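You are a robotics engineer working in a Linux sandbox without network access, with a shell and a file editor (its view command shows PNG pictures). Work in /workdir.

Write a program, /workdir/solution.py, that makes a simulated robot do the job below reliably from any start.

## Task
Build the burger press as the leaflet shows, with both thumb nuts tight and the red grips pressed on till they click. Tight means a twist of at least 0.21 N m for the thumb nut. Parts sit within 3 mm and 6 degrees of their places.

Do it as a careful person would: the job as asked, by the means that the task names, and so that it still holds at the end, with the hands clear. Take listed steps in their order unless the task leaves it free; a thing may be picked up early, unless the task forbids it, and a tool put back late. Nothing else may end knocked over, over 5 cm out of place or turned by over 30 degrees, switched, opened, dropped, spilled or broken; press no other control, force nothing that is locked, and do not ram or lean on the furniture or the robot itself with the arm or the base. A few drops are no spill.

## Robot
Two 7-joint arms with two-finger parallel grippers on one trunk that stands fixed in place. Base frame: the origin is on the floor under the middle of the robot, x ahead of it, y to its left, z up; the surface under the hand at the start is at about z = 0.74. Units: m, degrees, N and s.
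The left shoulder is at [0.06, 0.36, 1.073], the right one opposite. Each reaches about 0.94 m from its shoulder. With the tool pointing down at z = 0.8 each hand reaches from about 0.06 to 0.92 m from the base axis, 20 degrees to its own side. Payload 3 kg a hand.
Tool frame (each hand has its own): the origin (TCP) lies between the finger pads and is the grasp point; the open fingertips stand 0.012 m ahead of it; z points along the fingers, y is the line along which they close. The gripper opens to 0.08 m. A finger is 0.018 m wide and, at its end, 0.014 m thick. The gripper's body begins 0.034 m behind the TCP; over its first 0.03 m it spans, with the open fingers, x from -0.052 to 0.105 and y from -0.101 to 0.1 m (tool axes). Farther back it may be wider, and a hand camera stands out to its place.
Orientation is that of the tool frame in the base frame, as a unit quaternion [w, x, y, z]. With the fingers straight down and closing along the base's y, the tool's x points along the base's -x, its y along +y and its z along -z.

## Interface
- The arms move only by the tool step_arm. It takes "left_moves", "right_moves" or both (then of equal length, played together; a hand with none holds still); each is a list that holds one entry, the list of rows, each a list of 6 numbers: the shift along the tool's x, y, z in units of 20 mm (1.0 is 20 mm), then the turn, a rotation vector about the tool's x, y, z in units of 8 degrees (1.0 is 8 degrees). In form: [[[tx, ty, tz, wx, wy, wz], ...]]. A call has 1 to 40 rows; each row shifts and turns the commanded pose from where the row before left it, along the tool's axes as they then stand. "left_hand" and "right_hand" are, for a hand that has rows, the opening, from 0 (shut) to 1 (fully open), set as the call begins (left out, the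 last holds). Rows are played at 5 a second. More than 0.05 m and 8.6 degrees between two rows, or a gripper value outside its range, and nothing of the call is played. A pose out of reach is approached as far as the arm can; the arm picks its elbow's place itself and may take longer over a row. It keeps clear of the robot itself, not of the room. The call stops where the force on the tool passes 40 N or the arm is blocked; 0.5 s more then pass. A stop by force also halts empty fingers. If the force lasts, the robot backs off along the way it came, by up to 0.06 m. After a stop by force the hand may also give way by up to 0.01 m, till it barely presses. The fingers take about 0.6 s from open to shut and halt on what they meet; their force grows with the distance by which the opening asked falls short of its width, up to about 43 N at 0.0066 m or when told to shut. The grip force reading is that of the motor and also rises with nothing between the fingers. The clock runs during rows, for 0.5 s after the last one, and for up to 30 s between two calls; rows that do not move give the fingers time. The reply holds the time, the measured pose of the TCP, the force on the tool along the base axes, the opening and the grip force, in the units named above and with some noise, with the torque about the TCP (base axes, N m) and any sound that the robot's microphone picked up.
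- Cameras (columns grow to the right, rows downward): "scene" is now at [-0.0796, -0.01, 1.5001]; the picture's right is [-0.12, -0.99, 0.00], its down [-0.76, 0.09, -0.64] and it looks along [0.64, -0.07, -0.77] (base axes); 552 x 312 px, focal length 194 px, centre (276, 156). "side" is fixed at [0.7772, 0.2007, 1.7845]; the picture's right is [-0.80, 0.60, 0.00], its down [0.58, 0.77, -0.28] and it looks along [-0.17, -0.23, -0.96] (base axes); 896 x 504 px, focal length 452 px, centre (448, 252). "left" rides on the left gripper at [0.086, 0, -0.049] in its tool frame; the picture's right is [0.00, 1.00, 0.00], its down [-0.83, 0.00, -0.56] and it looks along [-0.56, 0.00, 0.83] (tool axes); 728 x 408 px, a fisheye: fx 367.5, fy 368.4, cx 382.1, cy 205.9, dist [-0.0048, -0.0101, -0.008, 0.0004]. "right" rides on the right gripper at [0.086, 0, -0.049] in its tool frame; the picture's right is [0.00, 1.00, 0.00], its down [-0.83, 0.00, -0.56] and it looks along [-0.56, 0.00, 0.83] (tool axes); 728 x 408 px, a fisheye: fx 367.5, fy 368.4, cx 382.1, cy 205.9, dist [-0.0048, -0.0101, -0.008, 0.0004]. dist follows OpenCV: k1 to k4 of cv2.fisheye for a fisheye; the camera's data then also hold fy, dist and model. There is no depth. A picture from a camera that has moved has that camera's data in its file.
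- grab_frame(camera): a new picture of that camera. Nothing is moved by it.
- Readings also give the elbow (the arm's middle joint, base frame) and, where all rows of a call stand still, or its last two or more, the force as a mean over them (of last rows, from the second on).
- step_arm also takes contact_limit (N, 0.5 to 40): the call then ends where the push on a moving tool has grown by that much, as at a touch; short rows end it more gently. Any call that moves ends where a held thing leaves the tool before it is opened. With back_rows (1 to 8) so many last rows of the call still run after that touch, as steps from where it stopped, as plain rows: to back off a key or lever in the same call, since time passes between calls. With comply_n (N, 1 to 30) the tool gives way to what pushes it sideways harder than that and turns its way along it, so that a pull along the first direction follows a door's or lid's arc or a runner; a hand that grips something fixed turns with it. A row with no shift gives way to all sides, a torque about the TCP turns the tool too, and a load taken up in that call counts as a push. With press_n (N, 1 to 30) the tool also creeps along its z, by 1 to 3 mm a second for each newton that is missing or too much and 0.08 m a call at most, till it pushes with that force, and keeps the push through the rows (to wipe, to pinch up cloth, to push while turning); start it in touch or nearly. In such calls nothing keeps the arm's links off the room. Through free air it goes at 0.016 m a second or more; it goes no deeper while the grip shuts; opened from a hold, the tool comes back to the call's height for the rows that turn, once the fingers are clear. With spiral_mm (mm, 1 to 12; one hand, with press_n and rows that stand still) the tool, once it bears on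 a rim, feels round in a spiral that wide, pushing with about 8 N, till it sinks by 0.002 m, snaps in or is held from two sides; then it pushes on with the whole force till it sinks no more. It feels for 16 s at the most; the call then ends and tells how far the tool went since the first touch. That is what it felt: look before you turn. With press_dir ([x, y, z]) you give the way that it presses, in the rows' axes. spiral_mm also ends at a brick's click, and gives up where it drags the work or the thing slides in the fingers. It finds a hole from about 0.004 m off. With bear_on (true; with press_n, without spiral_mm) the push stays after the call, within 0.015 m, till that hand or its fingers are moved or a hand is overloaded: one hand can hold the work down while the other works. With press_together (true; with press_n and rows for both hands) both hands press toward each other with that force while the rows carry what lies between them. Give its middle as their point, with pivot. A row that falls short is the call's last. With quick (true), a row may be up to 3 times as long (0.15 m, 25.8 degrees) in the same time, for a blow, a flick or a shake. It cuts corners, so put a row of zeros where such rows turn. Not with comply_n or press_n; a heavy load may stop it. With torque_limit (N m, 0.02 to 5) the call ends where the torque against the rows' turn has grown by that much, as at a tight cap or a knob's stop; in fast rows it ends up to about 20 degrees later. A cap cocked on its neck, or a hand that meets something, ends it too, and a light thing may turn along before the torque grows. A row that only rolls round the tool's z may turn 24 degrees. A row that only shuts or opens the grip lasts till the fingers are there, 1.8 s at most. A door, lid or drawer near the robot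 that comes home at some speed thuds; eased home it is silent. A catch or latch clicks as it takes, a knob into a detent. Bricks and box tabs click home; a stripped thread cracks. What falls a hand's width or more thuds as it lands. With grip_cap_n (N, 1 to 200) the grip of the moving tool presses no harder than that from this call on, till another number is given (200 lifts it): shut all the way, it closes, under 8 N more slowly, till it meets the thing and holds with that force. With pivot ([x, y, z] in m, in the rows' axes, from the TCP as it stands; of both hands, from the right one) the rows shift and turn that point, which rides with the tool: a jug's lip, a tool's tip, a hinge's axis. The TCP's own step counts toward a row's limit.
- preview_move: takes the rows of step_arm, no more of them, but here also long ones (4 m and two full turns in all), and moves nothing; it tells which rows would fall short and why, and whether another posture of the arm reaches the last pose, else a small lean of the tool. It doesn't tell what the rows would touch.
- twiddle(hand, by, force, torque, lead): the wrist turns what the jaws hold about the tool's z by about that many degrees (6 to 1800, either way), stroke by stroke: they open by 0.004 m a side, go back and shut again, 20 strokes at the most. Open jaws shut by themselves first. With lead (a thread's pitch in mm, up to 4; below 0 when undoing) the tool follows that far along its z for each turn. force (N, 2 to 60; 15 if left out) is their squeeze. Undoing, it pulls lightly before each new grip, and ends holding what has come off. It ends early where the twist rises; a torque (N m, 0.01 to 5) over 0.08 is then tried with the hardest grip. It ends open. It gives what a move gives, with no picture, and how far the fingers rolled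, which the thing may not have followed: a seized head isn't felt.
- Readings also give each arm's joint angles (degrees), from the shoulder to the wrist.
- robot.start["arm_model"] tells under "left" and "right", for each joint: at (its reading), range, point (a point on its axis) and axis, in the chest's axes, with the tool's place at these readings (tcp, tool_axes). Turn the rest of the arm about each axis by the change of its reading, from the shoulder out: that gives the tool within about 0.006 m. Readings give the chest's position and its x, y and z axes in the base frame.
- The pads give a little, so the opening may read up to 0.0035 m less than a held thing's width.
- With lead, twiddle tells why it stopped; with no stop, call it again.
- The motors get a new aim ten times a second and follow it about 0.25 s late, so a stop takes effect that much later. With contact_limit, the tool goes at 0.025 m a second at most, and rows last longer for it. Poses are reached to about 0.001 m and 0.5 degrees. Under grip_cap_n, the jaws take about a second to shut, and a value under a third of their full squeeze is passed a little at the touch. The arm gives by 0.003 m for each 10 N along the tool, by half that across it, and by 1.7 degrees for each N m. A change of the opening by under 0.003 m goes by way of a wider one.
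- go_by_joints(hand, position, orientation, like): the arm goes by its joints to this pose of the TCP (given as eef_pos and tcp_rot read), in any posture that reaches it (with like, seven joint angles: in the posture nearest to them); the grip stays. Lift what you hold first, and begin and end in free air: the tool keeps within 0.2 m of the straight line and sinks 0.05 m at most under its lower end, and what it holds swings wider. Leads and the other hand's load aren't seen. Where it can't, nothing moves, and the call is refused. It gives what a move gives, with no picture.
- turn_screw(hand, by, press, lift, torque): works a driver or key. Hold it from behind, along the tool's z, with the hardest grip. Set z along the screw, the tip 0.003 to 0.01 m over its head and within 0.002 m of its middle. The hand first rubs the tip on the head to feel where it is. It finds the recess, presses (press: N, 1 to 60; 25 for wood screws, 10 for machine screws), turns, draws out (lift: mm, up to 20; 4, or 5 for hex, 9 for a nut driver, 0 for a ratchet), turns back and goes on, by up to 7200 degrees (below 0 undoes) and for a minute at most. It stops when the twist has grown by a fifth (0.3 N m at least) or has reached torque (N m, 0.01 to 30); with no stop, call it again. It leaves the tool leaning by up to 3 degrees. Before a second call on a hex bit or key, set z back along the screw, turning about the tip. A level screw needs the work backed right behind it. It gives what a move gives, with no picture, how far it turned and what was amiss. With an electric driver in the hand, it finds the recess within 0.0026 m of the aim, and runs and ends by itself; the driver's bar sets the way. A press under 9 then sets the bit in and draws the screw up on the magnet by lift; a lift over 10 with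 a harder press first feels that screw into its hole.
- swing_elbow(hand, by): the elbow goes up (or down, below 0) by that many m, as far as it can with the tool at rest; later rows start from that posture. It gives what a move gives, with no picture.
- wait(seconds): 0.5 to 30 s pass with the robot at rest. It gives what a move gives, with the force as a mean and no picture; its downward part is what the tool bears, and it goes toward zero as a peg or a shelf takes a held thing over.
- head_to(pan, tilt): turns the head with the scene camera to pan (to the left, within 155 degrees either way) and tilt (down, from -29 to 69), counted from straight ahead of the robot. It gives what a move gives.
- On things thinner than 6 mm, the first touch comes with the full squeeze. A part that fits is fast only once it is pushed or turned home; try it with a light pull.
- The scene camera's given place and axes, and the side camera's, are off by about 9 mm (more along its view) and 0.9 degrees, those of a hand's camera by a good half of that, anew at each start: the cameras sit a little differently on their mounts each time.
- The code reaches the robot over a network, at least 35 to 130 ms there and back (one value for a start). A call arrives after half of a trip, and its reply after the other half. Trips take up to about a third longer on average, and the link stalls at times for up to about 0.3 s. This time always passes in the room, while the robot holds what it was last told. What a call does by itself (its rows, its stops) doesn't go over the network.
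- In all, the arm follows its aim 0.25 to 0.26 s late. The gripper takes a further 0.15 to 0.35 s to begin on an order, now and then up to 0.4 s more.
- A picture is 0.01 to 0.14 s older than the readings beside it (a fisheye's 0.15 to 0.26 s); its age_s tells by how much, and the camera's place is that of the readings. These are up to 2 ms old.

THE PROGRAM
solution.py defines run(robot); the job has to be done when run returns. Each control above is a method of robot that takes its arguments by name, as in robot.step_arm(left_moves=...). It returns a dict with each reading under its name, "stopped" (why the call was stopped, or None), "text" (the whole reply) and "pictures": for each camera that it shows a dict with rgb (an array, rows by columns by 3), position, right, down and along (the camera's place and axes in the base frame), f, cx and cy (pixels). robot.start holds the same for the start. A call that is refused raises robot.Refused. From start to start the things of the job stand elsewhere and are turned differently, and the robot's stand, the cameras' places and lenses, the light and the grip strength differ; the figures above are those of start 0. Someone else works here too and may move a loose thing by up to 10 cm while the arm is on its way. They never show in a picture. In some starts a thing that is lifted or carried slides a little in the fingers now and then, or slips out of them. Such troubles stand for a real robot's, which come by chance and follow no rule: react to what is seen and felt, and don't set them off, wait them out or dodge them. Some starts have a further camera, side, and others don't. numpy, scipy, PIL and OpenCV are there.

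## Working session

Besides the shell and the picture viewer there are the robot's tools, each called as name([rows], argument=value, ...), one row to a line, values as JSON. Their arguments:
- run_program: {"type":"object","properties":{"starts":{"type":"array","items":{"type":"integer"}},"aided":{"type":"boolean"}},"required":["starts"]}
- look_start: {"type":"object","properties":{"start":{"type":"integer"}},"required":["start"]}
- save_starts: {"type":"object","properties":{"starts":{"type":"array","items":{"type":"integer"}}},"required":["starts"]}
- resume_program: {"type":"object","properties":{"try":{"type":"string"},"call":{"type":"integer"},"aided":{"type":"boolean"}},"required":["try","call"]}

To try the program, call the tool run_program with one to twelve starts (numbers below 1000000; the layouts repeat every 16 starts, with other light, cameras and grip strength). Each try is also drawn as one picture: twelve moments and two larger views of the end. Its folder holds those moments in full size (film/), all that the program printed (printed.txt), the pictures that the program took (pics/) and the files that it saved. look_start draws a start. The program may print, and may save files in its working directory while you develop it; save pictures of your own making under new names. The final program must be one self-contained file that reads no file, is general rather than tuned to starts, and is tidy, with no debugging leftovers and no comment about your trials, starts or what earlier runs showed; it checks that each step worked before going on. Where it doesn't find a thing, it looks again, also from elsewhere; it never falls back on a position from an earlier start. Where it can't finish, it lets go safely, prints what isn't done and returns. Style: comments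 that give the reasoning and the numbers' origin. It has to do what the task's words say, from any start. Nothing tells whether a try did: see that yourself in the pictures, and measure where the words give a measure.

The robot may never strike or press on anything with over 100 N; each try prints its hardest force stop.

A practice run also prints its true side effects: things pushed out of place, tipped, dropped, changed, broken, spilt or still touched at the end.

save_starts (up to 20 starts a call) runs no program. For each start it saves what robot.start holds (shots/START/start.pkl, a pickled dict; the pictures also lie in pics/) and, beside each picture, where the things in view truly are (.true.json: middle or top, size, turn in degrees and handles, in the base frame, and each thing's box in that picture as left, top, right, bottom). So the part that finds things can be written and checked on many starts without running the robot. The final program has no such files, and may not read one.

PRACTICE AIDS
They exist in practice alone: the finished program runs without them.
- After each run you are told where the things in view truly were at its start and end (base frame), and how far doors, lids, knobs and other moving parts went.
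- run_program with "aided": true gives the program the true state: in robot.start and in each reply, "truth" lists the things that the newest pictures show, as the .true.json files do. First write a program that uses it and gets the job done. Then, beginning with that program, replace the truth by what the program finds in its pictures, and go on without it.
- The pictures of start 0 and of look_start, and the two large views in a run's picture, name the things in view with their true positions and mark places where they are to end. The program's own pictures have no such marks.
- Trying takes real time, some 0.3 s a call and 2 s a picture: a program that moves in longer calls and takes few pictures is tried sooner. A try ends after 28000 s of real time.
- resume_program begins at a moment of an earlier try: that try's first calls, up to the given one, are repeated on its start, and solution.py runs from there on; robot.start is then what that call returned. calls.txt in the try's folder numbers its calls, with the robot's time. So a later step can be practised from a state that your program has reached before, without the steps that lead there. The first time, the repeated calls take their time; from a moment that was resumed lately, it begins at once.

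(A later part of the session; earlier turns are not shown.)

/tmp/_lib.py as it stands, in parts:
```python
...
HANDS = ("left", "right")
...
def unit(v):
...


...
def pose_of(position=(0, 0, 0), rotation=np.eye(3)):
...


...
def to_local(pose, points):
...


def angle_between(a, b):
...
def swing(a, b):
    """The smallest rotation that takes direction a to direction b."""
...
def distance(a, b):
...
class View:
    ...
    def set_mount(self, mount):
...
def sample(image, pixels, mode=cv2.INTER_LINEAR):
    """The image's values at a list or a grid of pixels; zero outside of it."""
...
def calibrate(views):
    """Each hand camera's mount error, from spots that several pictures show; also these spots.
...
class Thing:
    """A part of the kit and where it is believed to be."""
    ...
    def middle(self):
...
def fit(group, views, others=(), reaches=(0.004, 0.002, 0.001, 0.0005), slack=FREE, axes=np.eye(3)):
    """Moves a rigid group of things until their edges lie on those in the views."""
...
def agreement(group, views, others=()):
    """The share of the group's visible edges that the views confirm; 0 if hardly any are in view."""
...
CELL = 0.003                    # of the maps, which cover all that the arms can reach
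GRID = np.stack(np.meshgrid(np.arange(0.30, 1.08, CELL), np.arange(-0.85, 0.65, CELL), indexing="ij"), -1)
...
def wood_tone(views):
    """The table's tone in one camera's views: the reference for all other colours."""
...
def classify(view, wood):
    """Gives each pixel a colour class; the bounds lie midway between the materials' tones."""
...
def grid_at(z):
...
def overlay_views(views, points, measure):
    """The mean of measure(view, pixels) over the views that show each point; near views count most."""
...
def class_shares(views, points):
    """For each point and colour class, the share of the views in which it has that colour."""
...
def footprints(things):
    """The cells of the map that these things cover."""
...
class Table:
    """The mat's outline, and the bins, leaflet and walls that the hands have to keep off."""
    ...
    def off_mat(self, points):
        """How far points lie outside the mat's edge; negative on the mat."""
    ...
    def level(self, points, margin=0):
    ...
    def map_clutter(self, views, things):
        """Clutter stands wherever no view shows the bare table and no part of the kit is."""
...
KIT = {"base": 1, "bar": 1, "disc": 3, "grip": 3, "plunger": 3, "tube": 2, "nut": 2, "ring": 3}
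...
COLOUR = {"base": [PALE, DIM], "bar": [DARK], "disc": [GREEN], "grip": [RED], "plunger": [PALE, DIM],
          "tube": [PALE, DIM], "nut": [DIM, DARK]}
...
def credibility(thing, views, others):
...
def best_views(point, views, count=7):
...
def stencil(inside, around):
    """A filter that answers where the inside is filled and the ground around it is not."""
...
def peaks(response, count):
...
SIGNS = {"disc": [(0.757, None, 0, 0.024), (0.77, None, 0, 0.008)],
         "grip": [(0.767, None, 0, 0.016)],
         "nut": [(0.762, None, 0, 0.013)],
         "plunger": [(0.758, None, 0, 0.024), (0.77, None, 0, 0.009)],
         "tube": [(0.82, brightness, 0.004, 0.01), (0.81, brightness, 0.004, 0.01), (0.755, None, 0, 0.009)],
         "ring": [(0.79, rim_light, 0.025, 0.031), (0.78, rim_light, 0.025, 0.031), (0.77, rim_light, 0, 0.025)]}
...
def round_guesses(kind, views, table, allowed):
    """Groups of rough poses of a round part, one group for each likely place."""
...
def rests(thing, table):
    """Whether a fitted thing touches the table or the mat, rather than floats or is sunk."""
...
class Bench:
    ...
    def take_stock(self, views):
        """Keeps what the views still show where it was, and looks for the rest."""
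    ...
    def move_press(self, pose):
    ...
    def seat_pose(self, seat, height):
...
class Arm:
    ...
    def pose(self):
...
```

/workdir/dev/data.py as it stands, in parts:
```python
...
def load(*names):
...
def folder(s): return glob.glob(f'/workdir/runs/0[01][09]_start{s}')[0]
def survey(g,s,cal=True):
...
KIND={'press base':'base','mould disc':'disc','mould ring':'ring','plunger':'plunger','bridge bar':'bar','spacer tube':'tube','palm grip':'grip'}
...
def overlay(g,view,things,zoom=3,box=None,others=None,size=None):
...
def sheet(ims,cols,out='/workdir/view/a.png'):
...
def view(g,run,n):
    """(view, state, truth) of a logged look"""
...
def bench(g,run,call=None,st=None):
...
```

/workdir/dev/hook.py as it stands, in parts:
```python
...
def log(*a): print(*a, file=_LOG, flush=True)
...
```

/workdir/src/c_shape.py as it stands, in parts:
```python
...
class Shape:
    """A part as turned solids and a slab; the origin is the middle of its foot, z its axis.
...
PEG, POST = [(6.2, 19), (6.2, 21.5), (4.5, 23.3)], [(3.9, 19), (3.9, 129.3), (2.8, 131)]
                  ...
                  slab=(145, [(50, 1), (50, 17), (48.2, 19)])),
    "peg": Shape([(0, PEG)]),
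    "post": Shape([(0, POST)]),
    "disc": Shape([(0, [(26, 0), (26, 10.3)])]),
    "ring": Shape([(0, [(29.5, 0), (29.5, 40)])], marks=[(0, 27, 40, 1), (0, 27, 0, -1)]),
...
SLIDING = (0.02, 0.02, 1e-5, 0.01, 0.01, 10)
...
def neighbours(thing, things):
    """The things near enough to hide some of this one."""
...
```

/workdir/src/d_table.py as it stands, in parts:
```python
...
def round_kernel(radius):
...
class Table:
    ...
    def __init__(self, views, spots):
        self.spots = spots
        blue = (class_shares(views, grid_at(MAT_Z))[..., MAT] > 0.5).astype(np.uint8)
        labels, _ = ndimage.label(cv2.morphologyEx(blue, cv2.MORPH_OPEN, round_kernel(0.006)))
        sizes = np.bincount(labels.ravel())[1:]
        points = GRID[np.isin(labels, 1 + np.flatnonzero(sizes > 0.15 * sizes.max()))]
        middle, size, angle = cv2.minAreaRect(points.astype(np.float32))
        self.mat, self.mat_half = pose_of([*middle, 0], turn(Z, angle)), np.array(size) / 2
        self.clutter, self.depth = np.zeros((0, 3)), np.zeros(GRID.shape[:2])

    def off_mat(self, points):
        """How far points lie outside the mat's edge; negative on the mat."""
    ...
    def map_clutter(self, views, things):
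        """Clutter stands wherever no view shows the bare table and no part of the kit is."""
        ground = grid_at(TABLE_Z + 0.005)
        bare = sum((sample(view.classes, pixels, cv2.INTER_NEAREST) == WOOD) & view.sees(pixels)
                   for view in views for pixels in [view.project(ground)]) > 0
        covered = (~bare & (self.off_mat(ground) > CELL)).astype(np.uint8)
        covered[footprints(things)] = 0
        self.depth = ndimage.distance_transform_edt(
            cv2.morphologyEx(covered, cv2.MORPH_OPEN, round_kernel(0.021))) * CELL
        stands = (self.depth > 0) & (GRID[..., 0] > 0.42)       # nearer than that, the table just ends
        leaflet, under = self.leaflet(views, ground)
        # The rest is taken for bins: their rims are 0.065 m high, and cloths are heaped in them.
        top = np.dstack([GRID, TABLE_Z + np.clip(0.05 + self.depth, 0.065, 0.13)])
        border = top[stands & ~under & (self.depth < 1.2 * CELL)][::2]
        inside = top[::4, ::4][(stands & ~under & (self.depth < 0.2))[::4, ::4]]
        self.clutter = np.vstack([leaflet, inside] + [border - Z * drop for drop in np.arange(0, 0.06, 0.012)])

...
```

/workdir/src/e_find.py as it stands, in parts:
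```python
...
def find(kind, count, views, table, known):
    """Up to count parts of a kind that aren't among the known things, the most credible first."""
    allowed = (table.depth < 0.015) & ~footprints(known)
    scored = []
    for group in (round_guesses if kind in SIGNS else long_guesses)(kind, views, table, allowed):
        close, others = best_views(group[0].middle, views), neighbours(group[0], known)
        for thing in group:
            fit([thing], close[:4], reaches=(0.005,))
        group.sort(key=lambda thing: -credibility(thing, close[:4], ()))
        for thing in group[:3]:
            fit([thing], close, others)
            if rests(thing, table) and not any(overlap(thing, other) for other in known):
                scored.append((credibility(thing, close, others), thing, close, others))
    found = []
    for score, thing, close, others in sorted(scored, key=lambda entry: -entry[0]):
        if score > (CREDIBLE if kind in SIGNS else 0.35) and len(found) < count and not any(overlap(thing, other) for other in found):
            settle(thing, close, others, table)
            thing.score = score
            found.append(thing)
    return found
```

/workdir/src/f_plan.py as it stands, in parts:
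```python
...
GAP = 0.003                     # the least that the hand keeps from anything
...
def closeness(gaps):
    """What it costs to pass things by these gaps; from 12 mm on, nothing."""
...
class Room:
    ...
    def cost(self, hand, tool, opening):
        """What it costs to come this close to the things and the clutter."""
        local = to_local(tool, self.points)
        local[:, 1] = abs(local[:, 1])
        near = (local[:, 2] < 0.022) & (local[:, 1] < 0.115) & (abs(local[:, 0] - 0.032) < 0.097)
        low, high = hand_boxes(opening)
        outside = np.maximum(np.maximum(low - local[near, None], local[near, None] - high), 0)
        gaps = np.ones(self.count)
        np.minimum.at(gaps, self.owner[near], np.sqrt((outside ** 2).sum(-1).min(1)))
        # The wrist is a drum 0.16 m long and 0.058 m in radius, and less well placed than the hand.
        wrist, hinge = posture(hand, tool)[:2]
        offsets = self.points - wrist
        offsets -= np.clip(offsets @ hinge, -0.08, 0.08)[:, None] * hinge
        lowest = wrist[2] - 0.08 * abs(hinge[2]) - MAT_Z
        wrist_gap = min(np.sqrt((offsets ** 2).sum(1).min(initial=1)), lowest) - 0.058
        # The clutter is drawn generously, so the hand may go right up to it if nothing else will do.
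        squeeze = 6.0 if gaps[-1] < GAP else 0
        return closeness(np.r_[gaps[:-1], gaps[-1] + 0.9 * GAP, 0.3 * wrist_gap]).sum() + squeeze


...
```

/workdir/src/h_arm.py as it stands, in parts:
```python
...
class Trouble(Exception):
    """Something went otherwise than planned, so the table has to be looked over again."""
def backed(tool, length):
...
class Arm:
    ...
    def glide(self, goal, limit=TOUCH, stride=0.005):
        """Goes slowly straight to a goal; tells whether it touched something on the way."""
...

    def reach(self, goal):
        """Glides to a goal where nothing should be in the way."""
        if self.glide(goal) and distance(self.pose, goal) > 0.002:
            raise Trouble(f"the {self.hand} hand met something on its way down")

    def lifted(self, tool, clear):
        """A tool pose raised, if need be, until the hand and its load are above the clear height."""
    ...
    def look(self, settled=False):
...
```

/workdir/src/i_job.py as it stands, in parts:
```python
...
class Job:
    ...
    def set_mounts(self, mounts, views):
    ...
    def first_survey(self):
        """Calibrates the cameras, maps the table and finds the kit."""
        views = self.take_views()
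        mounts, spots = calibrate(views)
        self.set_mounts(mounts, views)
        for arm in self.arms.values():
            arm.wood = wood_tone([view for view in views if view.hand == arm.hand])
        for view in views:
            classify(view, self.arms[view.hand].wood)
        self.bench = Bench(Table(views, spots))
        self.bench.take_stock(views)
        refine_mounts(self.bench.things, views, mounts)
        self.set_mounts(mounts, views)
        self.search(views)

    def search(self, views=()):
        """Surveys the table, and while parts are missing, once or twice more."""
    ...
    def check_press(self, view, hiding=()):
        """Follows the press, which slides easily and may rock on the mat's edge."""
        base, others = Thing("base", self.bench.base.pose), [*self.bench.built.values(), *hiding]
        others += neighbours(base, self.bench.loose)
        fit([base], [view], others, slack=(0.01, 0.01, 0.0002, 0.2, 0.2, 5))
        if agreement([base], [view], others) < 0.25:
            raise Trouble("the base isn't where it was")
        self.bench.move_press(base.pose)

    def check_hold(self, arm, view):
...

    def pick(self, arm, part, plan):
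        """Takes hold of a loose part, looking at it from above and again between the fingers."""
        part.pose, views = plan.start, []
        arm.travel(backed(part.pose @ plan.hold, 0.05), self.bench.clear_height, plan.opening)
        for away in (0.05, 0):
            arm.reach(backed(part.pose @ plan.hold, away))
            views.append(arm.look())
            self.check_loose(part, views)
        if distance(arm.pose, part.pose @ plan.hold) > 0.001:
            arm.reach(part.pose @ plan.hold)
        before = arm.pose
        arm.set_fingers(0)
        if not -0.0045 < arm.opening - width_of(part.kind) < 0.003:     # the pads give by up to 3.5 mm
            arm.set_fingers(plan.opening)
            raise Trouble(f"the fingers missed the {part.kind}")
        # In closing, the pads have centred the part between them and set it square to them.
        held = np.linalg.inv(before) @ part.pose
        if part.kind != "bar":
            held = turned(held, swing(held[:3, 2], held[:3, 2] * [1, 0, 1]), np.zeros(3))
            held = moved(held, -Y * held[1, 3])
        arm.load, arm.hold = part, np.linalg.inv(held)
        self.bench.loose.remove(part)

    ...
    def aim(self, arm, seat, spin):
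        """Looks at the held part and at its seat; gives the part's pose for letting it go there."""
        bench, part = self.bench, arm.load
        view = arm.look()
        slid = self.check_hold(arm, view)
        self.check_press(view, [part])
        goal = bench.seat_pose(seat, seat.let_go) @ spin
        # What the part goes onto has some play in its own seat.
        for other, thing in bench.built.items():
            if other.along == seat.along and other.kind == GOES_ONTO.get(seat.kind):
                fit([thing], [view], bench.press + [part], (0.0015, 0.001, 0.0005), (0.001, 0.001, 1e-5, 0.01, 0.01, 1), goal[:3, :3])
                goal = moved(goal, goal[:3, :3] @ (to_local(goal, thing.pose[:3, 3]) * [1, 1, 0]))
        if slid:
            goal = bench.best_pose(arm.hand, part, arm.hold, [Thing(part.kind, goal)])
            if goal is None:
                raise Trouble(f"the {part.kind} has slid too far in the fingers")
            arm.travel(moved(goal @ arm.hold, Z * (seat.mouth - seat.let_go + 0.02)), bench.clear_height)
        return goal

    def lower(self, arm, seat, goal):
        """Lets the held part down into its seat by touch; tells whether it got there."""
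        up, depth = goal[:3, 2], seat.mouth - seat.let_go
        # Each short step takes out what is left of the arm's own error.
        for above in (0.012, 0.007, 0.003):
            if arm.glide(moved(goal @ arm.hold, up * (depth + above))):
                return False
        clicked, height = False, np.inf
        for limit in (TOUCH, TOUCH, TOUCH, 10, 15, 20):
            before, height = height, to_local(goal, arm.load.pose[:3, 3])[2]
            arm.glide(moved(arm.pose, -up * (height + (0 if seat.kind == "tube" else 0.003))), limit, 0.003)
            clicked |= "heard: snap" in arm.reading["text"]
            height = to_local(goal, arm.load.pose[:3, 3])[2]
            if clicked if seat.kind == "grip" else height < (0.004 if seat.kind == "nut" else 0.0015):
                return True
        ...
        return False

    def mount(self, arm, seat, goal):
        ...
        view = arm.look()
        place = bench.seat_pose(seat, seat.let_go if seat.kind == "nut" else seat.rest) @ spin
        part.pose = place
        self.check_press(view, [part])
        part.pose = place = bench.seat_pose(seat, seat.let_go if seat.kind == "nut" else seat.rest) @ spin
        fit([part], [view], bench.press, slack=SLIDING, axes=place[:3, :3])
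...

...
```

View /workdir/view/a.png

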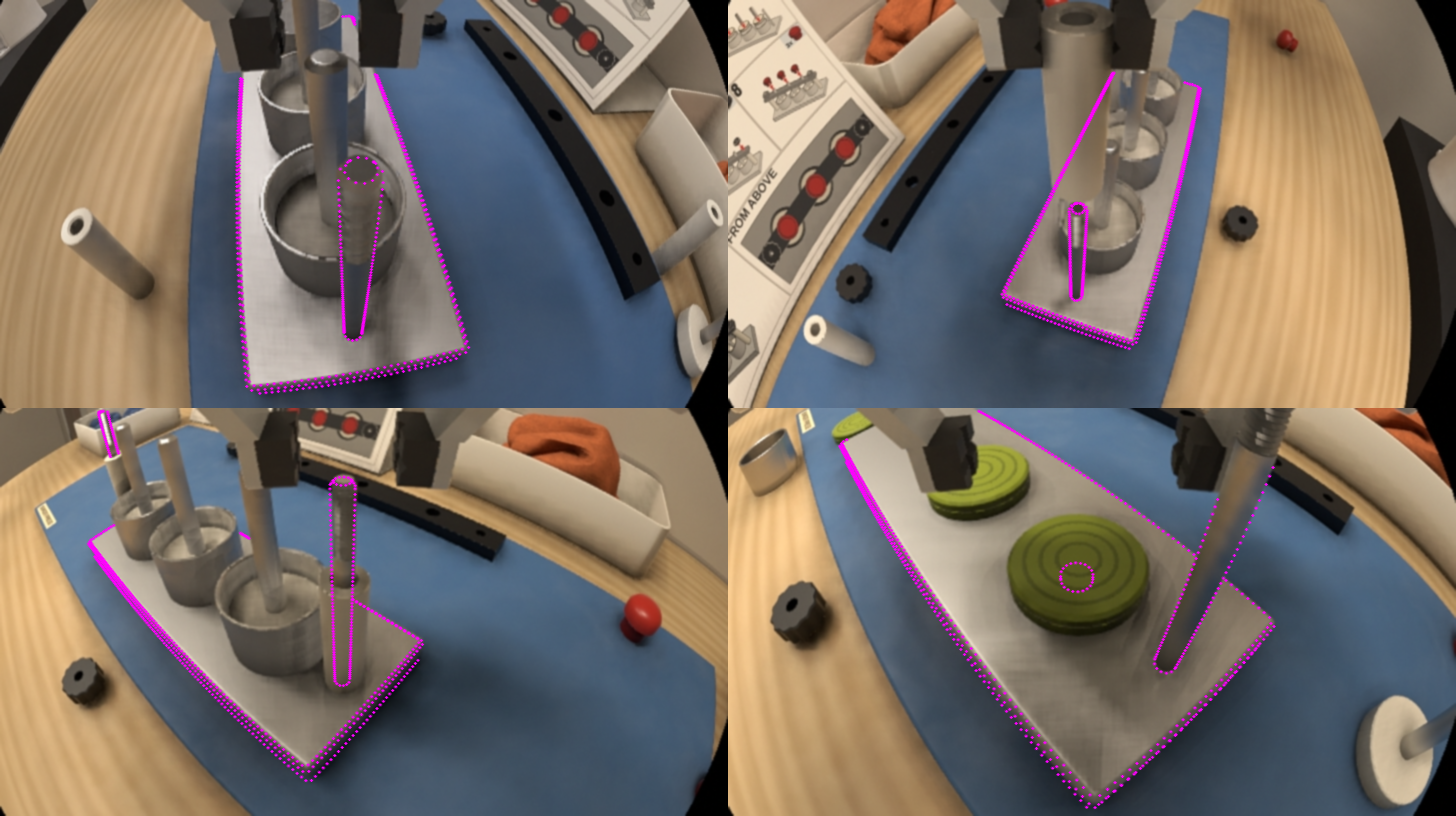

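```bash
cd /workdir; cat > dev/u4.py <<'EOF'
import sys,re; sys.path.insert(0,'/workdir/dev')
from data import *
g=load(); globals().update({k:v for k,v in g.items() if k[0]!='_'})
np.set_printoptions(suppress=True,precision=2,linewidth=200)
res={}
for run in sys.argv[1:]:
    L=open(f'runs/{run}/log.txt').read(); ns=[int(x) for x in re.findall(r'PRESS v(\d+)',L)]
    anchor=bench(g,run,70).base.pose if 0 else pickle.load(open(sorted(glob.glob(f'runs/{run}/state*.pkl'))[0],'rb'))[0]['base']
    anchor=pose_of([*anchor[:2,3],0.75],swing(anchor[:3,2],Z)@anchor[:3,:3])
    for n in ns:
        v,st,tr=view(g,run,n); b=bench(g,run,st=st)
        t=np.array([x for x in tr if x['name']=='press base'][0]['centre'])
        a=st['arms'][v.hand]; held=[Thing(a[2],v.tool@np.linalg.inv(a[3]))] if a[2] else []
        if not held:
            st2=pickle.load(open(([f for f in sorted(glob.glob(f'runs/{run}/state*.pkl'))if len(pickle.load(open(f,'rb'))[0]['built'])>len(st['built'])] or [sorted(glob.glob(f'runs/{run}/state*.pkl'))[-1]])[0],'rb'))[0]
            held=[Thing(k[0],p) for k,p in st2['built'].items() if k not in st['built']]
        for name in ('anchor','base2','base1','base4','group2','group1'):
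            base=Thing('base',anchor); built=[Thing(s.kind,anchor@pose_of((s.along,0,s.rest))) for s in b.built]
            R={'1':(0.001,0.0005),'2':(0.002,0.001,0.0005),'4':(.004,0.002,0.001,0.0005)}.get(name[-1])
            if name.startswith('base'): fit([base],[v],built+held,R,(0.001,0.001,1e-5,.01,.01,.2))
            if name.startswith('group'): fit([base]+built,[v],held,R,(0.001,0.001,1e-5,.01,.01,.2))
            al=min((-0.125,-.078,0,.078,.125),key=lambda x:distance(anchor@pose_of((x,0,0.1)),v.tool))
            e=(base.pose@pose_of((al,0,0)))[:2,3]-(t[:2]+al*anchor[:2,0])
            res.setdefault((run,name),[]).append([*e*1000,agreement([base],[v],built+held)])
for k,e in res.items(): e=np.array(e); print(k,len(e),'mean',e.mean(0),'sd',e.std(0),'max',abs(e[:,:2]).max(0),'minagr',e[:,2].min().round(2))
EOF
python3 dev/u4.py 012_start33 012_start39
```

```text
('012_start33', 'anchor') 25 mean [ 1.01 -0.01  0.43] sd [0.32 0.   0.08] max [1.13 0.01] minagr 0.31
('012_start33', 'base2') 25 mean [ 0.55 -0.12  0.54] sd [0.63 0.56 0.06] max [1.94 1.45] minagr 0.42
('012_start33', 'base1') 25 mean [0.63 0.07 0.53] sd [0.6  0.47 0.06] max [1.65 0.85] minagr 0.42
('012_start33', 'base4') 25 mean [ 0.62 -0.02  0.54] sd [0.6  0.66 0.06] max [1.92 1.46] minagr 0.43
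('012_start33', 'group2') 25 mean [ 0.4  -0.23  0.53] sd [0.58 0.45 0.06] max [1.44 1.41] minagr 0.4
('012_start33', 'group1') 25 mean [ 0.46 -0.16  0.53] sd [0.56 0.4  0.06] max [1.44 0.92] minagr 0.41
('012_start39', 'anchor') 22 mean [ 0.88 -0.84  0.39] sd [0.34 0.34 0.08] max [1.01 0.97] minagr 0.29
('012_start39', 'base2') 22 mean [ 0.24 -0.4   0.58] sd [0.4  0.61 0.1 ] max [1.21 1.53] minagr 0.44
('012_start39', 'base1') 22 mean [ 0.31 -0.4   0.58] sd [0.37 0.61 0.1 ] max [1.22 1.53] minagr 0.42
('012_start39', 'base4') 22 mean [ 0.22 -0.41  0.58] sd [0.41 0.61 0.1 ] max [1.21 1.53] minagr 0.45
('012_start39', 'group2') 22 mean [ 0.15 -0.43  0.58] sd [0.38 0.57 0.1 ] max [1.13 1.57] minagr 0.43
('012_start39', 'group1') 22 mean [ 0.34 -0.56  0.56] sd [0.34 0.61 0.12] max [1.29 1.59] minagr 0.39
```

```bash
cd /workdir; cat dev/t15.py; cat dev/all.sh; cat > dev/u5.py <<'EOF'
import sys; sys.path.insert(0,'/workdir/dev')
from data import *
g=load(); globals().update({k:v for k,v in g.items() if k[0]!='_'})
np.set_printoptions(suppress=True,precision=0,linewidth=200)
for s in map(int,sys.argv[1:]):
    V,T=survey(g,s); tb,th=pickle.load(open(folder(s)+'/bench.pkl','rb'))[:2]
    d=tb['depth']; inside=d>0; sd=(ndimage.distance_transform_edt(~inside)-ndimage.distance_transform_edt(inside))*3
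    t=Table.__new__(Table); t.__dict__=tb
    im=overlay_views(V,grid_at(0.805),lambda v,p:np.log(sample(v.rgb,p).astype(np.float32)+20)).mean(-1)
    gr=np.hypot(ndimage.sobel(im,0),ndimage.sobel(im,1))
    G=grid_at(0); loc=to_local(t.mat,G); ax=np.argmax(t.mat_half); 
    c=t.clutter; c=c[abs(c[:,2]-.805)<1e-4]
    m=np.zeros(d.shape,bool); u=np.round((c[:,:2]-GRID[0,0])/CELL).astype(int); m[u[:,0],u[:,1]]=1
    near=(ndimage.distance_transform_edt(~m)<9)&(t.off_mat(G)<0.11)&(G[...,0]>.5)
    out=[]
    for name,z in (('L',G[...,1]>t.mat[1,3]+.39),('R',G[...,1]<t.mat[1,3]-.39),('B',(abs(G[...,1]-t.mat[1,3])<.36)&(G[...,0]>t.mat[0,3]))):
        k=near&z
        if k.sum()>100:
            ds=np.arange(-12,25,3); p=np.array([gr[k&(abs(sd-x)<1.6)].mean() if (k&(abs(sd-x)<1.6)).sum()>8 else 0 for x in ds])
            out.append(f'{name} '+''.join(str(int(min(9,x/p.max()*9.5))) for x in p))
    print(s,' '.join(out))
EOF
```

```text
# cache Table + things per layout
from data import *
g=load(); globals().update(g)
for s in map(int,sys.argv[1:]):
    V,T=survey(g,s); spots=calibrate(V)[1]
    for h in HANDS:
        w=wood_tone([v for v in V if v.hand==h])
        for v in V:
            if v.hand==h: classify(v,w)
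    tb=Table(V,spots); known=[]
    for k,n in KIT.items():
        if k=='disc': tb.map_clutter(V,known)
        known+=find(k,n,V,tb,known)
    tb.map_clutter(V,known)
    print(s,[(t.kind,round(t.score,2)) for t in known if t.score<.52],len(known))
    pickle.dump((tb.__dict__,[(t.kind,t.pose) for t in known]),open(folder(s)+'/bench.pkl','wb'))
cd /workdir/dev; export OMP_NUM_THREADS=1 OPENBLAS_NUM_THREADS=1; (python3 $1 16 17 18 19 20 21 22 23 > /tmp/o1 2>&1 & sleep 1; python3 $1 24 25 26 27 28 29 30 31 >/tmp/o2 2>&1; wait; cat /tmp/o1 /tmp/o2)
```

```bash
cd /workdir; echo "      -12......0.......24 (3 mm steps; 5th digit = 0)"; bash dev/all.sh u5.py
```

```text
      -12......0.......24 (3 mm steps; 5th digit = 0)
16 L 3348094321112 R 3359092111111 B 4579074444322
17 L 4445098544322 R 3223098221111 B 3369053334333
18 L 6798079654443 R 1122033100259 B 6689084353334
19 L 3359098433322 R 3339082111111 B 4699064443466
20 L 3323089544543 R 3336096111111 B 3369063222343
21 L 3458096432211 R 3224096111111 B 2379042233431
22 L 5797094321111 R 2247094111111 B 3369083334531
23 L 6579088666534 R 2227094100000 B 4469064332344
24 L 6788093222122 R 3337095111111 B 3579044465222
25 L 4458093211111 R 5889083122121 B 3479054454221
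26 L 3349095322223 R 3369094101211 B 4579064332334
27 L 3359084223312 R 2227093100101 B 5579086443345
28 L 3359087422222 R 2247096322222 B 2479041111111
29 L 4359074444312 R 2228093100001 B 3499032233212
30 L 8877089987877 R 2224096211221 B 3348094454432
31 L 4444069433211 R 3579082111111 B 4459085455432
```

```bash
cd /workdir; python3 - <<'EOF'
import re
def sub(f,a,b,n=1):
    s=open(f).read(); assert a in s,(f,a); open(f,'w').write(s.replace(a,b,n))
sub('src/c_shape.py','''    "peg": Shape([(0, PEG)]),
    "post": Shape([(0, POST)]),
''','')
sub('src/i_job.py','''        self.set_mounts(mounts, views)
        self.search(views)
''','''        self.set_mounts(mounts, views)
        self.bench.take_stock(views)
        self.search(views)
''')
sub('src/i_job.py','''        base, others = Thing("base", self.bench.base.pose), [*self.bench.built.values(), *hiding]
        others += neighbours(base, self.bench.loose)
        fit([base], [view], others, slack=(0.01, 0.01, 0.0002, 0.2, 0.2, 5))
        if agreement([base], [view], others) < 0.25:
            raise Trouble("the base isn't where it was")
        self.bench.move_press(base.pose)
''','''        steady, shifted = Thing("base", self.bench.base.pose), Thing("base", self.bench.base.pose)
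        others = [*self.bench.built.values(), *hiding, *neighbours(steady, self.bench.loose)]
        # One picture tells height and tilt poorly, so they stay as they are while that fits.
        fit([steady], [view], others, (0.002, 0.001, 0.0005), SLIDING)
        fit([shifted], [view], others, slack=(0.01, 0.01, 0.001, 1, 1, 5))
        scores = [agreement([base], [view], others) for base in (steady, shifted)]
        if max(scores) < 0.3:
            raise Trouble("the base isn't where it was")
        self.bench.move_press((steady if scores[0] > 0.75 * scores[1] else shifted).pose)
''')
sub('src/i_job.py','height < (0.004 if seat.kind == "nut" else 0.0015)','height < (0.004 if seat.kind == "nut" else 0.0022)')
sub('src/i_job.py','''        place = bench.seat_pose(seat, seat.let_go if seat.kind == "nut" else seat.rest) @ spin
        part.pose = place
        self.check_press(view, [part])
''','''        self.check_press(view, [part])
''')
sub('src/i_job.py','''            arm.reach(backed(part.pose @ plan.hold, away))
            views.append(arm.look())
''','''            self.reach(arm, backed(part.pose @ plan.hold, away))
            views.append(arm.look())
''')
sub('src/i_job.py','''    def pick(self, arm, part, plan):''','''    def reach(self, arm, goal):
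        """Glides to a goal where nothing should be in the way, and remembers it if something is."""
        if arm.glide(goal) and distance(arm.pose, goal) > 0.002:
            self.bench.table.bumps.append(goal)
            raise Trouble(f"the {arm.hand} hand met something on its way down")

    def pick(self, arm, part, plan):''')
s=open('src/i_job.py').read(); s=s.replace('arm.reach(','self.reach(arm, '); open('src/i_job.py','w').write(s)
sub('src/h_arm.py','''    def reach(self, goal):
        """Glides to a goal where nothing should be in the way."""
        if self.glide(goal) and distance(self.pose, goal) > 0.002:
            raise Trouble(f"the {self.hand} hand met something on its way down")

''','')
sub('src/d_table.py','''        self.clutter, self.depth = np.zeros((0, 3)), np.zeros(GRID.shape[:2])
''','''        self.clutter, self.depth = np.zeros((0, 3)), np.zeros(GRID.shape[:2])
        self.bumps = []         # tool poses that turned out to be blocked
''')
sub('src/d_table.py','''        self.depth = ndimage.distance_transform_edt(
            cv2.morphologyEx(covered, cv2.MORPH_OPEN, round_kernel(0.021))) * CELL
''','''        # Anything narrower than 42 mm is a part or a shadow; a bin's rim overhangs its foot by 3 mm.
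        covered = cv2.dilate(cv2.erode(covered, round_kernel(0.021)), round_kernel(0.024))
        self.depth = ndimage.distance_transform_edt(covered) * CELL
''')
sub('src/f_plan.py','''        squeeze = 6.0 if gaps[-1] < GAP else 0
        return closeness(np.r_[gaps[:-1], gaps[-1] + 0.9 * GAP, 0.3 * wrist_gap]).sum() + squeeze
''','''        squeeze = 6 * max(1 - gaps[-1] / 0.016, 0) ** 2 if gaps[-1] > 0 else np.inf
        blocked = sum(distance(tool, bump) < 0.022 and min(abs(np.diag(tool.T @ bump)[1:3])) > 0.95
                      for bump in self.table.bumps)
        return closeness(np.r_[gaps[:-1], 0.3 * wrist_gap]).sum() + squeeze + 8 * blocked
''')
EOF
grep -n "def distance" -A3 src/a_head.py; cat dev/t11.py; cat dev/t12.py | head -30
```

```text
73:def distance(a, b):
74-    return float(np.linalg.norm(a[:3, 3] - b[:3, 3]))
75-
76-
from data import *
g=load(); globals().update(g); np.set_printoptions(suppress=True,linewidth=200)
g['CREDIBLE']=0.1
import types
for s in map(int,sys.argv[1:]):
    V,T=survey(g,s); t0=time.time(); m=pickle.load(open(folder(s)+'/mount.pkl','rb'))
    for v in V: v.set_mount(m[v.hand])
    for h in HANDS:
        w=wood_tone([v for v in V if v.hand==h])
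        for v in V:
            if v.hand==h: classify(v,w)
    tb=Table(V); known=[]; extra=[]; o=''
    for k,n in KIT.items():
        if k=='disc': tb.map_clutter(V,known)
        f=find.__call__(k,n+1,V,tb,known); known+=f[:n]; extra+=f[n:]; o+=f' {k}'
        for i,t in enumerate(f):
            tr=[x for x in T if KIND[x['name']]==k]; e=min(tr,key=lambda x:np.linalg.norm(t.middle-x['centre'])) if tr else None
            tl=angle_between(t.axis,Z); bad=e and (np.linalg.norm(t.middle-e['centre'])>.003 or min(abs(tl-e['tilt']),abs(180-tl-e['tilt']))>4)
            o+=(f' ({t.score:.2f})' if i>=n else f' {t.score:.2f}'+(f'/{tl:.0f}' if tl>.1 else '')+(f"!{np.round((t.middle-e['centre'])*1e3)}t{e['tilt']}" if bad else '')).replace('0.','.')
        if len(f)<n: o+=' MISSING'
    print(s,f'{time.time()-t0:.0f}s',o,flush=True); pickle.dump([(t.kind,t.pose) for t in known+extra],open(folder(s)+'/found.pkl','wb'))
from data import *
g=load(); globals().update(g); np.set_printoptions(suppress=True,linewidth=200)
ims=[]
for a in sys.argv[1:]:
    s,k,i=a.split(':'); V,T=survey(g,int(s)); F=[Thing(*x) for x in pickle.load(open(folder(int(s))+'/found.pkl','rb'))]
    t=[t for t in F if t.kind==k][int(i)] if i.isdigit() else from_truth(g,[x for x in T if KIND[x['name']]==k][int(i[1:])])
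    print(a,np.round(t.middle,3),np.round(t.axis,2))
    vs=best_views(t.middle,V,7); ims+=[overlay(g,v,[t],size=230) for v in vs]+[np.zeros((230,230,3),np.uint8)]*(7-len(vs))
sheet(ims,7)
```

```bash
cd /workdir; sed -i 's/tb=Table(V);/tb=Table(V,calibrate(V)[1]);/' dev/t11.py; sed -i "s/m=pickle.load(open(folder(s)+'\/mount.pkl','rb'))/m=pickle.load(open(folder(s)+'\/mount.pkl','rb'))/" dev/t11.py; time bash dev/all.sh t11.py | sed -E 's/base [^b]*bar/bar/; s/ +/ /g' | cut -c1-260
```

```text
16 23s bar .60 disc .86 .84 .22/92![14. 2. 22.]t0 (.11) grip .86 .85 .83 (.26) plunger .70 .65 .64 (.28) tube .83 .76 (.25) nut .69 .30/123 (.27) ring .74 .70 .66 (.23)
17 21s bar .62 disc .89 .84 .83 (.12) grip .86 .84 .61/77![-1. -. .]t73 (.20) plunger .73/15 .66 .65 (.28) tube .84 .68 (.47) nut .72 .69 (.44) ring .73 .65 .60 (.39)
18 19s bar .73 disc .87 .86 .78/15 (.23) grip .79 .76 .72 plunger .66 .62 .46 (.29) tube .82 .61/90 (.31) nut .65 .54 (.34) ring .67 .64 .62 (.37)
19 21s bar .63 disc .90 .88 .85 (.19) grip .89 .81 .54/76 (.31) plunger .67 .66 .65 (.26) tube .84 .60 (.34) nut .66 .64 (.17) ring .76 .68 .61/14 (.30)
20 23s bar .75 disc .88 .84 .82 (.15) grip .87 .87 .81 (.27) plunger .67 .65 .63 (.29) tube .84 .66/90 (.44) nut .70 .65 (.23) ring .72 .68 .62 (.32)
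21 24s bar .67 disc .89 .87 .22/99![15. -3. 21.]t0 (.18) grip .87 .86 .80 (.21) plunger .71/16 .68 .67 (.28) tube .82 .68 (.46) nut .72 .70 (.23) ring .72 .71 .64 (.38)
22 22s bar .55 disc .84 .81/13 .70 (.13) grip .85 .75/15![1. 1. .]t0 .74 (.24) plunger .63/19 .63 .61 (.28) tube .82 .73 (.26) nut .68 .65 (.36) ring .68 .64 .56/11 (.33)
23 22s bar .75 disc .90 .89 .50 (.17) grip .89 .86 .86 (.31) plunger .69 .66/17 .64 (.29) tube .66 .29/84![194. 546. -23.]t0 (.26) nut .68 .62 (.44) ring .76 .70 .69 (.36)
24 21s bar .70 disc .89 .88 .84 (.14) grip .85 .82 .68![ . -. -4.]t139 plunger .71 .64 .62 (.29) tube .84 .80 (.30) nut .70/12 .69 (.38) ring .66/15 .60 .60 (.33)
25 23s bar .63 disc .84 .82 .78 (.20) grip .86 .81 .80 (.24) plunger .70/14 .67 .63 (.27) tube .81 .72 (.33) nut .65 .65 (.23) ring .69 .66 .58 (.31)
26 20s bar .65 disc .87 .84 .81/22 (.21) grip .86 .84 .80 (.21) plunger .69/14 .68 .62 (.23) tube .63 .61 (.27) nut .68 .66 (.47) ring .74 .66 .64 (.43)
27 21s bar .66 disc .88 .86 .81 (.20) grip .87 .83 .75 (.26) plunger .69/16 .66 .61 (.30) tube .76 .58 (.35) nut .67 .66 (.43) ring .67 .61 .56 (.36)
28 23s bar .57 disc .87 .26/93![ 6. 14. 16.]t0 .24/82![ 7. -1. 19.]t0 (.24) grip .86 .84 .80 (.21) plunger .69 .65 .61 (.30) tube .83 .79 (.42) nut .70 .69/11 (.35) ring .69 .65 .61 (.32)
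29 25s bar .60 disc .87 .79 .54 (.13) grip .84 .83 .83 (.19) plunger .69/16 .66 .64 (.29) tube .83 .82 (.30) nut .67 .67 (.38) ring .69 .66 .63 (.37)
30 22s bar .64 disc .89 .88 .80/14 (.22) grip .88 .79 .78 (.26) plunger .67 .66 .63/15 (.24) tube .85 .73 (.25) nut .73 .70/14 (.34) ring .68 .66 .63 (.38)
31 23s bar .58 disc .83 .83 .80 (.18) grip .87 .84 .81 (.25) plunger .69/13 .67 .61 (.26) tube .81 .65 (.25) nut .57/43 .56/45 (.25) ring .64 .62 .55 (.22)
real	3m0.640s
user	5m43.518s
sys	0m2.120s
```

```bash
cd /workdir; cat > dev/prep.py <<'EOF'
# cache per layout: views (coarse mounts), table
from data import *
g=load(); globals().update(g)
for s in map(int,sys.argv[1:]):
    V,T=survey(g,s,False); m,spots=calibrate(V); pickle.dump((m,spots),open(folder(s)+'/cal.pkl','wb'))
EOF
bash dev/all.sh prep.py
cat >> dev/data.py <<'EOF'
def ready(g,s):
    V,T=survey(g,s,False); m,spots=pickle.load(open(folder(s)+'/cal.pkl','rb'))
    for v in V: v.set_mount(m[v.hand])
    for h in g['HANDS']:
        w=g['wood_tone']([v for v in V if v.hand==h])
        for v in V:
            if v.hand==h: g['classify'](v,w)
    return V,T,g['Table'](V,spots),m
EOF
cat > dev/u6.py <<'EOF'
from data import *
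g=load(); globals().update(g); np.set_printoptions(suppress=True,linewidth=200,precision=3)
ims=[]
for a in sys.argv[1:]:
    s,k,x,y=a.split(':'); V,T,tb,m=ready(g,int(s)); p=np.array([float(x),float(y)]); tb.map_clutter(V,[])
    tr=[t for t in T if KIND[t['name']]==k]; tr=min(tr,key=lambda t:np.linalg.norm(p-t['centre'][:2])) if tr else None
    print(a,tr and (tr['centre'],tr['tilt']))
    for grp in round_guesses(k,V,tb,tb.depth<9):
        if np.linalg.norm(grp[0].middle[:2]-p)<0.04:
            close=best_views(grp[0].middle,V); print(' guess',grp[0].middle,'depth',tb.depth[tuple(np.round((p-GRID[0,0])/CELL).astype(int))])
            for t in grp: t.t0=angle_between(t.axis,Z); fit([t],close[:4],reaches=(0.005,)); t.c=credibility(t,close[:4],())
            for t in [grp[0]]+sorted(grp,key=lambda t:-t.c)[:3]:
                fit([t],close); print(f'   t0 {t.t0:.0f} c {t.c:.2f} -> {credibility(t,close,()):.2f} agr {agreement([t],close):.2f}',t.middle,f'{angle_between(t.axis,Z):.0f}',rests(t,tb))
    t=Thing(k,pose_of([*p,tb.level(np.r_[p,0])])); vs=best_views(t.middle,V,6); ims+=[overlay(g,v,[t],size=200) for v in vs]+[np.zeros((200,200,3),np.uint8)]*(6-len(vs))
sheet(ims,6)
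EOF
cd dev; python3 - <<'EOF'
from data import *
for s in (16,28): print([ (t['centre']) for t in json.load(open(folder(s)+'/truth.json')) if 'disc' in t['name']], [ (k,p[:3,3].round(3).tolist()) for k,p in pickle.load(open(folder(s)+'/found.pkl','rb')) if k=='disc'])
EOF
```

```text
[[0.426, 0.113, 0.746], [0.626, 0.132, 0.755], [0.726, 0.146, 0.755]] [('disc', [0.626, 0.132, 0.75]), ('disc', [0.725, 0.146, 0.75]), ('disc', [0.445, 0.115, 0.769]), ('disc', [0.666, -0.641, 0.766])]
[[0.53, -0.123, 0.746], [0.529, 0.012, 0.746], [0.691, 0.132, 0.755]] [('disc', [0.691, 0.132, 0.75]), ('disc', [0.535, 0.031, 0.762]), ('disc', [0.533, -0.13, 0.765]), ('disc', [0.859, -0.522, 0.771])]
```

```bash
cd /workdir; python3 - <<'EOF'
def sub(f,a,b,n=1):
    s=open(f).read(); assert a in s,(f,a); open(f,'w').write(s.replace(a,b,n))
sub('src/e_find.py','''    allowed = (table.depth < 0.015) & ~footprints(known)
''','''    # Not inside what is too bulky to be a part.
    allowed = ~ndimage.binary_dilation(table.depth > 0.042, round_kernel(0.027)) & ~footprints(known)
''')
EOF
cd dev; python3 u6.py 16:nut:0.47:-0.15 23:tube:0.517:-0.196 22:grip:0.486:-0.519 24:grip:0.844:-0.495
```

```text
16:nut:0.47:-0.15 None
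23:tube:0.517:-0.196 ([0.517, -0.196, 0.775], 0)
22:grip:0.486:-0.519 ([0.486, -0.518, 0.756], 0)
 guess [ 0.489 -0.517  0.766] depth 0.0
   t0 0 c 0.75 -> 0.75 agr 0.64 [ 0.487 -0.517  0.756] 15 True
   t0 16 c 0.77 -> 0.75 agr 0.65 [ 0.487 -0.517  0.756] 16 True
   t0 0 c 0.75 -> 0.76 agr 0.66 [ 0.487 -0.517  0.756] 14 True
   t0 73 c 0.53 -> 0.71 agr 0.58 [ 0.486 -0.519  0.756] 27 True
24:grip:0.844:-0.495 ([0.844, -0.495, 0.76], 139)
 guess [ 0.843 -0.496  0.756] depth 0.0
   t0 0 c 0.66 -> 0.68 agr 0.54 [ 0.844 -0.496  0.756] 9 True
   t0 139 c 0.66 -> 0.66 agr 0.53 [ 0.844 -0.495  0.759] 138 True
   t0 0 c 0.66 -> 0.66 agr 0.53 [ 0.844 -0.496  0.756] 9 True
   t0 139 c 0.58 -> 0.59 agr 0.42 [ 0.845 -0.496  0.759] 144 True
```

View /workdir/view/a.png

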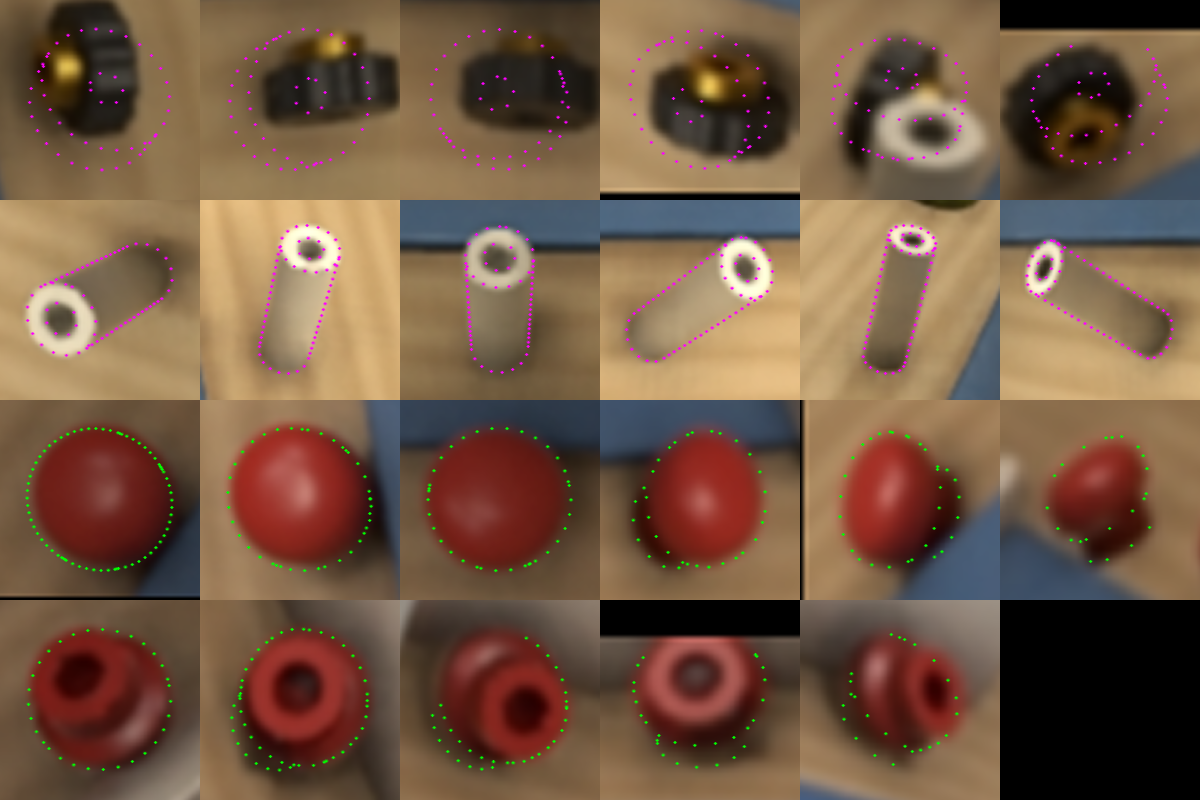

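```bash
cd /workdir/dev; cat > u7.py <<'EOF'
from data import *
g=load(); globals().update(g); np.set_printoptions(suppress=True,linewidth=200,precision=3)
for a in sys.argv[1:]:
    s,k,x,y=a.split(':'); V,T,tb,m=ready(g,int(s)); p=np.array([float(x),float(y)])
    known=[Thing(*x) for x in pickle.load(open(folder(int(s))+'/bench.pkl','rb'))[1]]; order=list(KIT); known=[t for t in known if order.index(t.kind)<order.index(k)]
    tb.map_clutter(V,known); allowed=~ndimage.binary_dilation(tb.depth > 0.042, round_kernel(0.027)) & ~footprints(known)
    radius=np.hypot(*np.mgrid[-16:17, -16:17]) * CELL
    for z, measure, inner, outer in SIGNS[k]+[(0.81,None,0.004,0.01),(0.76,None,0,0.007)]:
        filled = class_shares(V, grid_at(z))[..., COLOUR[k]].sum(-1) if measure is None else overlay_views(V, grid_at(z), measure)[..., 0]
        spot = (radius >= inner) & (radius < outer)
        response = cv2.filter2D(filled, -1, stencil(spot, abs(radius - outer - 0.01) < 0.005))
        if inner: response = np.minimum(response, cv2.filter2D(filled, -1, stencil(spot, (radius < 0.8 * inner) & (radius > inner - 0.012))))
        else: response = cv2.GaussianBlur(response, (0, 0), 1.5)
        P=peaks(response*allowed,12); print(a,z,measure and 'b',outer,' '.join(('*' if np.linalg.norm(GRID[c]-p)<.015 else '')+f'{response[c]:.2f}@{GRID[c][0]*100:.0f},{GRID[c][1]*100:.0f}' for c in P[:8]), 'here',response[np.linalg.norm(GRID-p,axis=-1)<.012].max().round(2))
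EOF
python3 u7.py 16:nut:0.47:-0.15 23:tube:0.517:-0.196; ls ../runs/007_start1 | head -30; ls ../runs/003_start0 | tr '\n' ' '
```

```text
16:nut:0.47:-0.15 0.762 None 0.013 0.72@62,-31 0.43@103,-36 0.37@82,-56 0.37@101,-66 0.36@67,59 0.36@68,-51 *0.34@47,-16 0.33@65,-56 here 0.34
16:nut:0.47:-0.15 0.81 None 0.01 0.45@30,-17 0.44@30,9 0.34@30,0 0.31@30,-46 0.30@30,5 0.30@32,56 0.29@30,-41 0.29@96,-64 here 0.07
16:nut:0.47:-0.15 0.76 None 0.007 0.57@62,-31 0.51@103,-36 *0.44@47,-16 0.43@101,-67 0.42@101,-64 0.40@103,-6 0.37@65,-52 0.36@50,31 here 0.44
23:tube:0.517:-0.196 0.82 b 0.01 0.75@104,49 0.66@33,-65 0.53@99,-11 0.53@101,-65 0.52@98,37 0.50@102,-63 0.44@101,56 0.44@103,54 here 0.11
23:tube:0.517:-0.196 0.81 b 0.01 0.74@106,52 0.45@87,-25 0.44@32,-68 0.43@104,57 0.41@104,-65 0.41@99,37 *0.36@52,-20 0.35@91,-70 here 0.36
23:tube:0.517:-0.196 0.755 None 0.009 0.49@86,-25 0.46@71,-56 0.45@108,-74 0.45@71,33 0.44@108,-68 0.40@80,32 0.40@107,-58 0.39@93,-80 here 0.3
23:tube:0.517:-0.196 0.81 None 0.01 0.43@80,59 0.25@32,-23 0.22@59,57 0.20@35,-82 0.20@99,-61 0.20@70,-80 0.19@74,56 0.19@98,-58 here 0.14
23:tube:0.517:-0.196 0.76 None 0.007 0.48@86,-25 0.46@30,-76 0.46@30,-66 0.43@30,-72 0.43@34,63 0.42@71,-56 0.41@30,-69 0.40@106,-58 here 0.31
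b_above.pkl
b_above.png
b_after.pkl
b_after.png
b_pre.pkl
b_pre.png
calls.txt
d0_above.pkl
d0_above.png
d0_after.pkl
d0_after.png
d0_pre.pkl
d0_pre.png
d1_above.pkl
d1_above.png
d1_after.pkl
d1_after.png
d1_pre.pkl
d1_pre.png
d2_above.pkl
d2_above.png
d2_after.pkl
d2_after.png
d2_pre.pkl
d2_pre.png
film
film.png
log.txt
n0_above.pkl
n0_above.png
a0.pkl a0.png a1.pkl a1.png a10.pkl a10.png a11.pkl a11.png a2.pkl a2.png a3.pkl a3.png a4.pkl a4.png a5.pkl a5.png a6.pkl a6.png a7.pkl a7.png a8.pkl a8.png a9.pkl a9.png calls.txt film film.png pics printed.txt solution.py 
```

```bash
cd /workdir/dev; ls ../runs/007_start1 ../runs/008* | grep -E '^g.*pkl' | tr '\n' ' '; cat > u8.py <<'EOF'
from data import *
g=load(); globals().update(g); np.set_printoptions(suppress=True,linewidth=200,precision=3)
ims=[]
for s in (17,19):
    V,T=survey(g,s)
    for h in HANDS:
        w=wood_tone([v for v in V if v.hand==h])
        for v in V:
            if v.hand==h: classify(v,w)
    t=[Thing(*x) for x in pickle.load(open(folder(s)+'/bench.pkl','rb'))[1] if x[0]=='grip' and x[1][2,2]<.5][0]
    vs=best_views(t.middle,V,7); fit([t],vs); vs.sort(key=lambda v:abs(unit(v.eye-t.middle)@t.axis)); print(angle_between(t.axis,Z))
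    ims+=[overlay(g,v,[t],size=300) for v in vs[:3]+vs[-1:]]
sheet(ims,4)
EOF
python3 u8.py
```

```text
g0_pre.pkl g_above.pkl g_done.pkl g_touch.pkl 77.34114605068932
75.37834509890187
```

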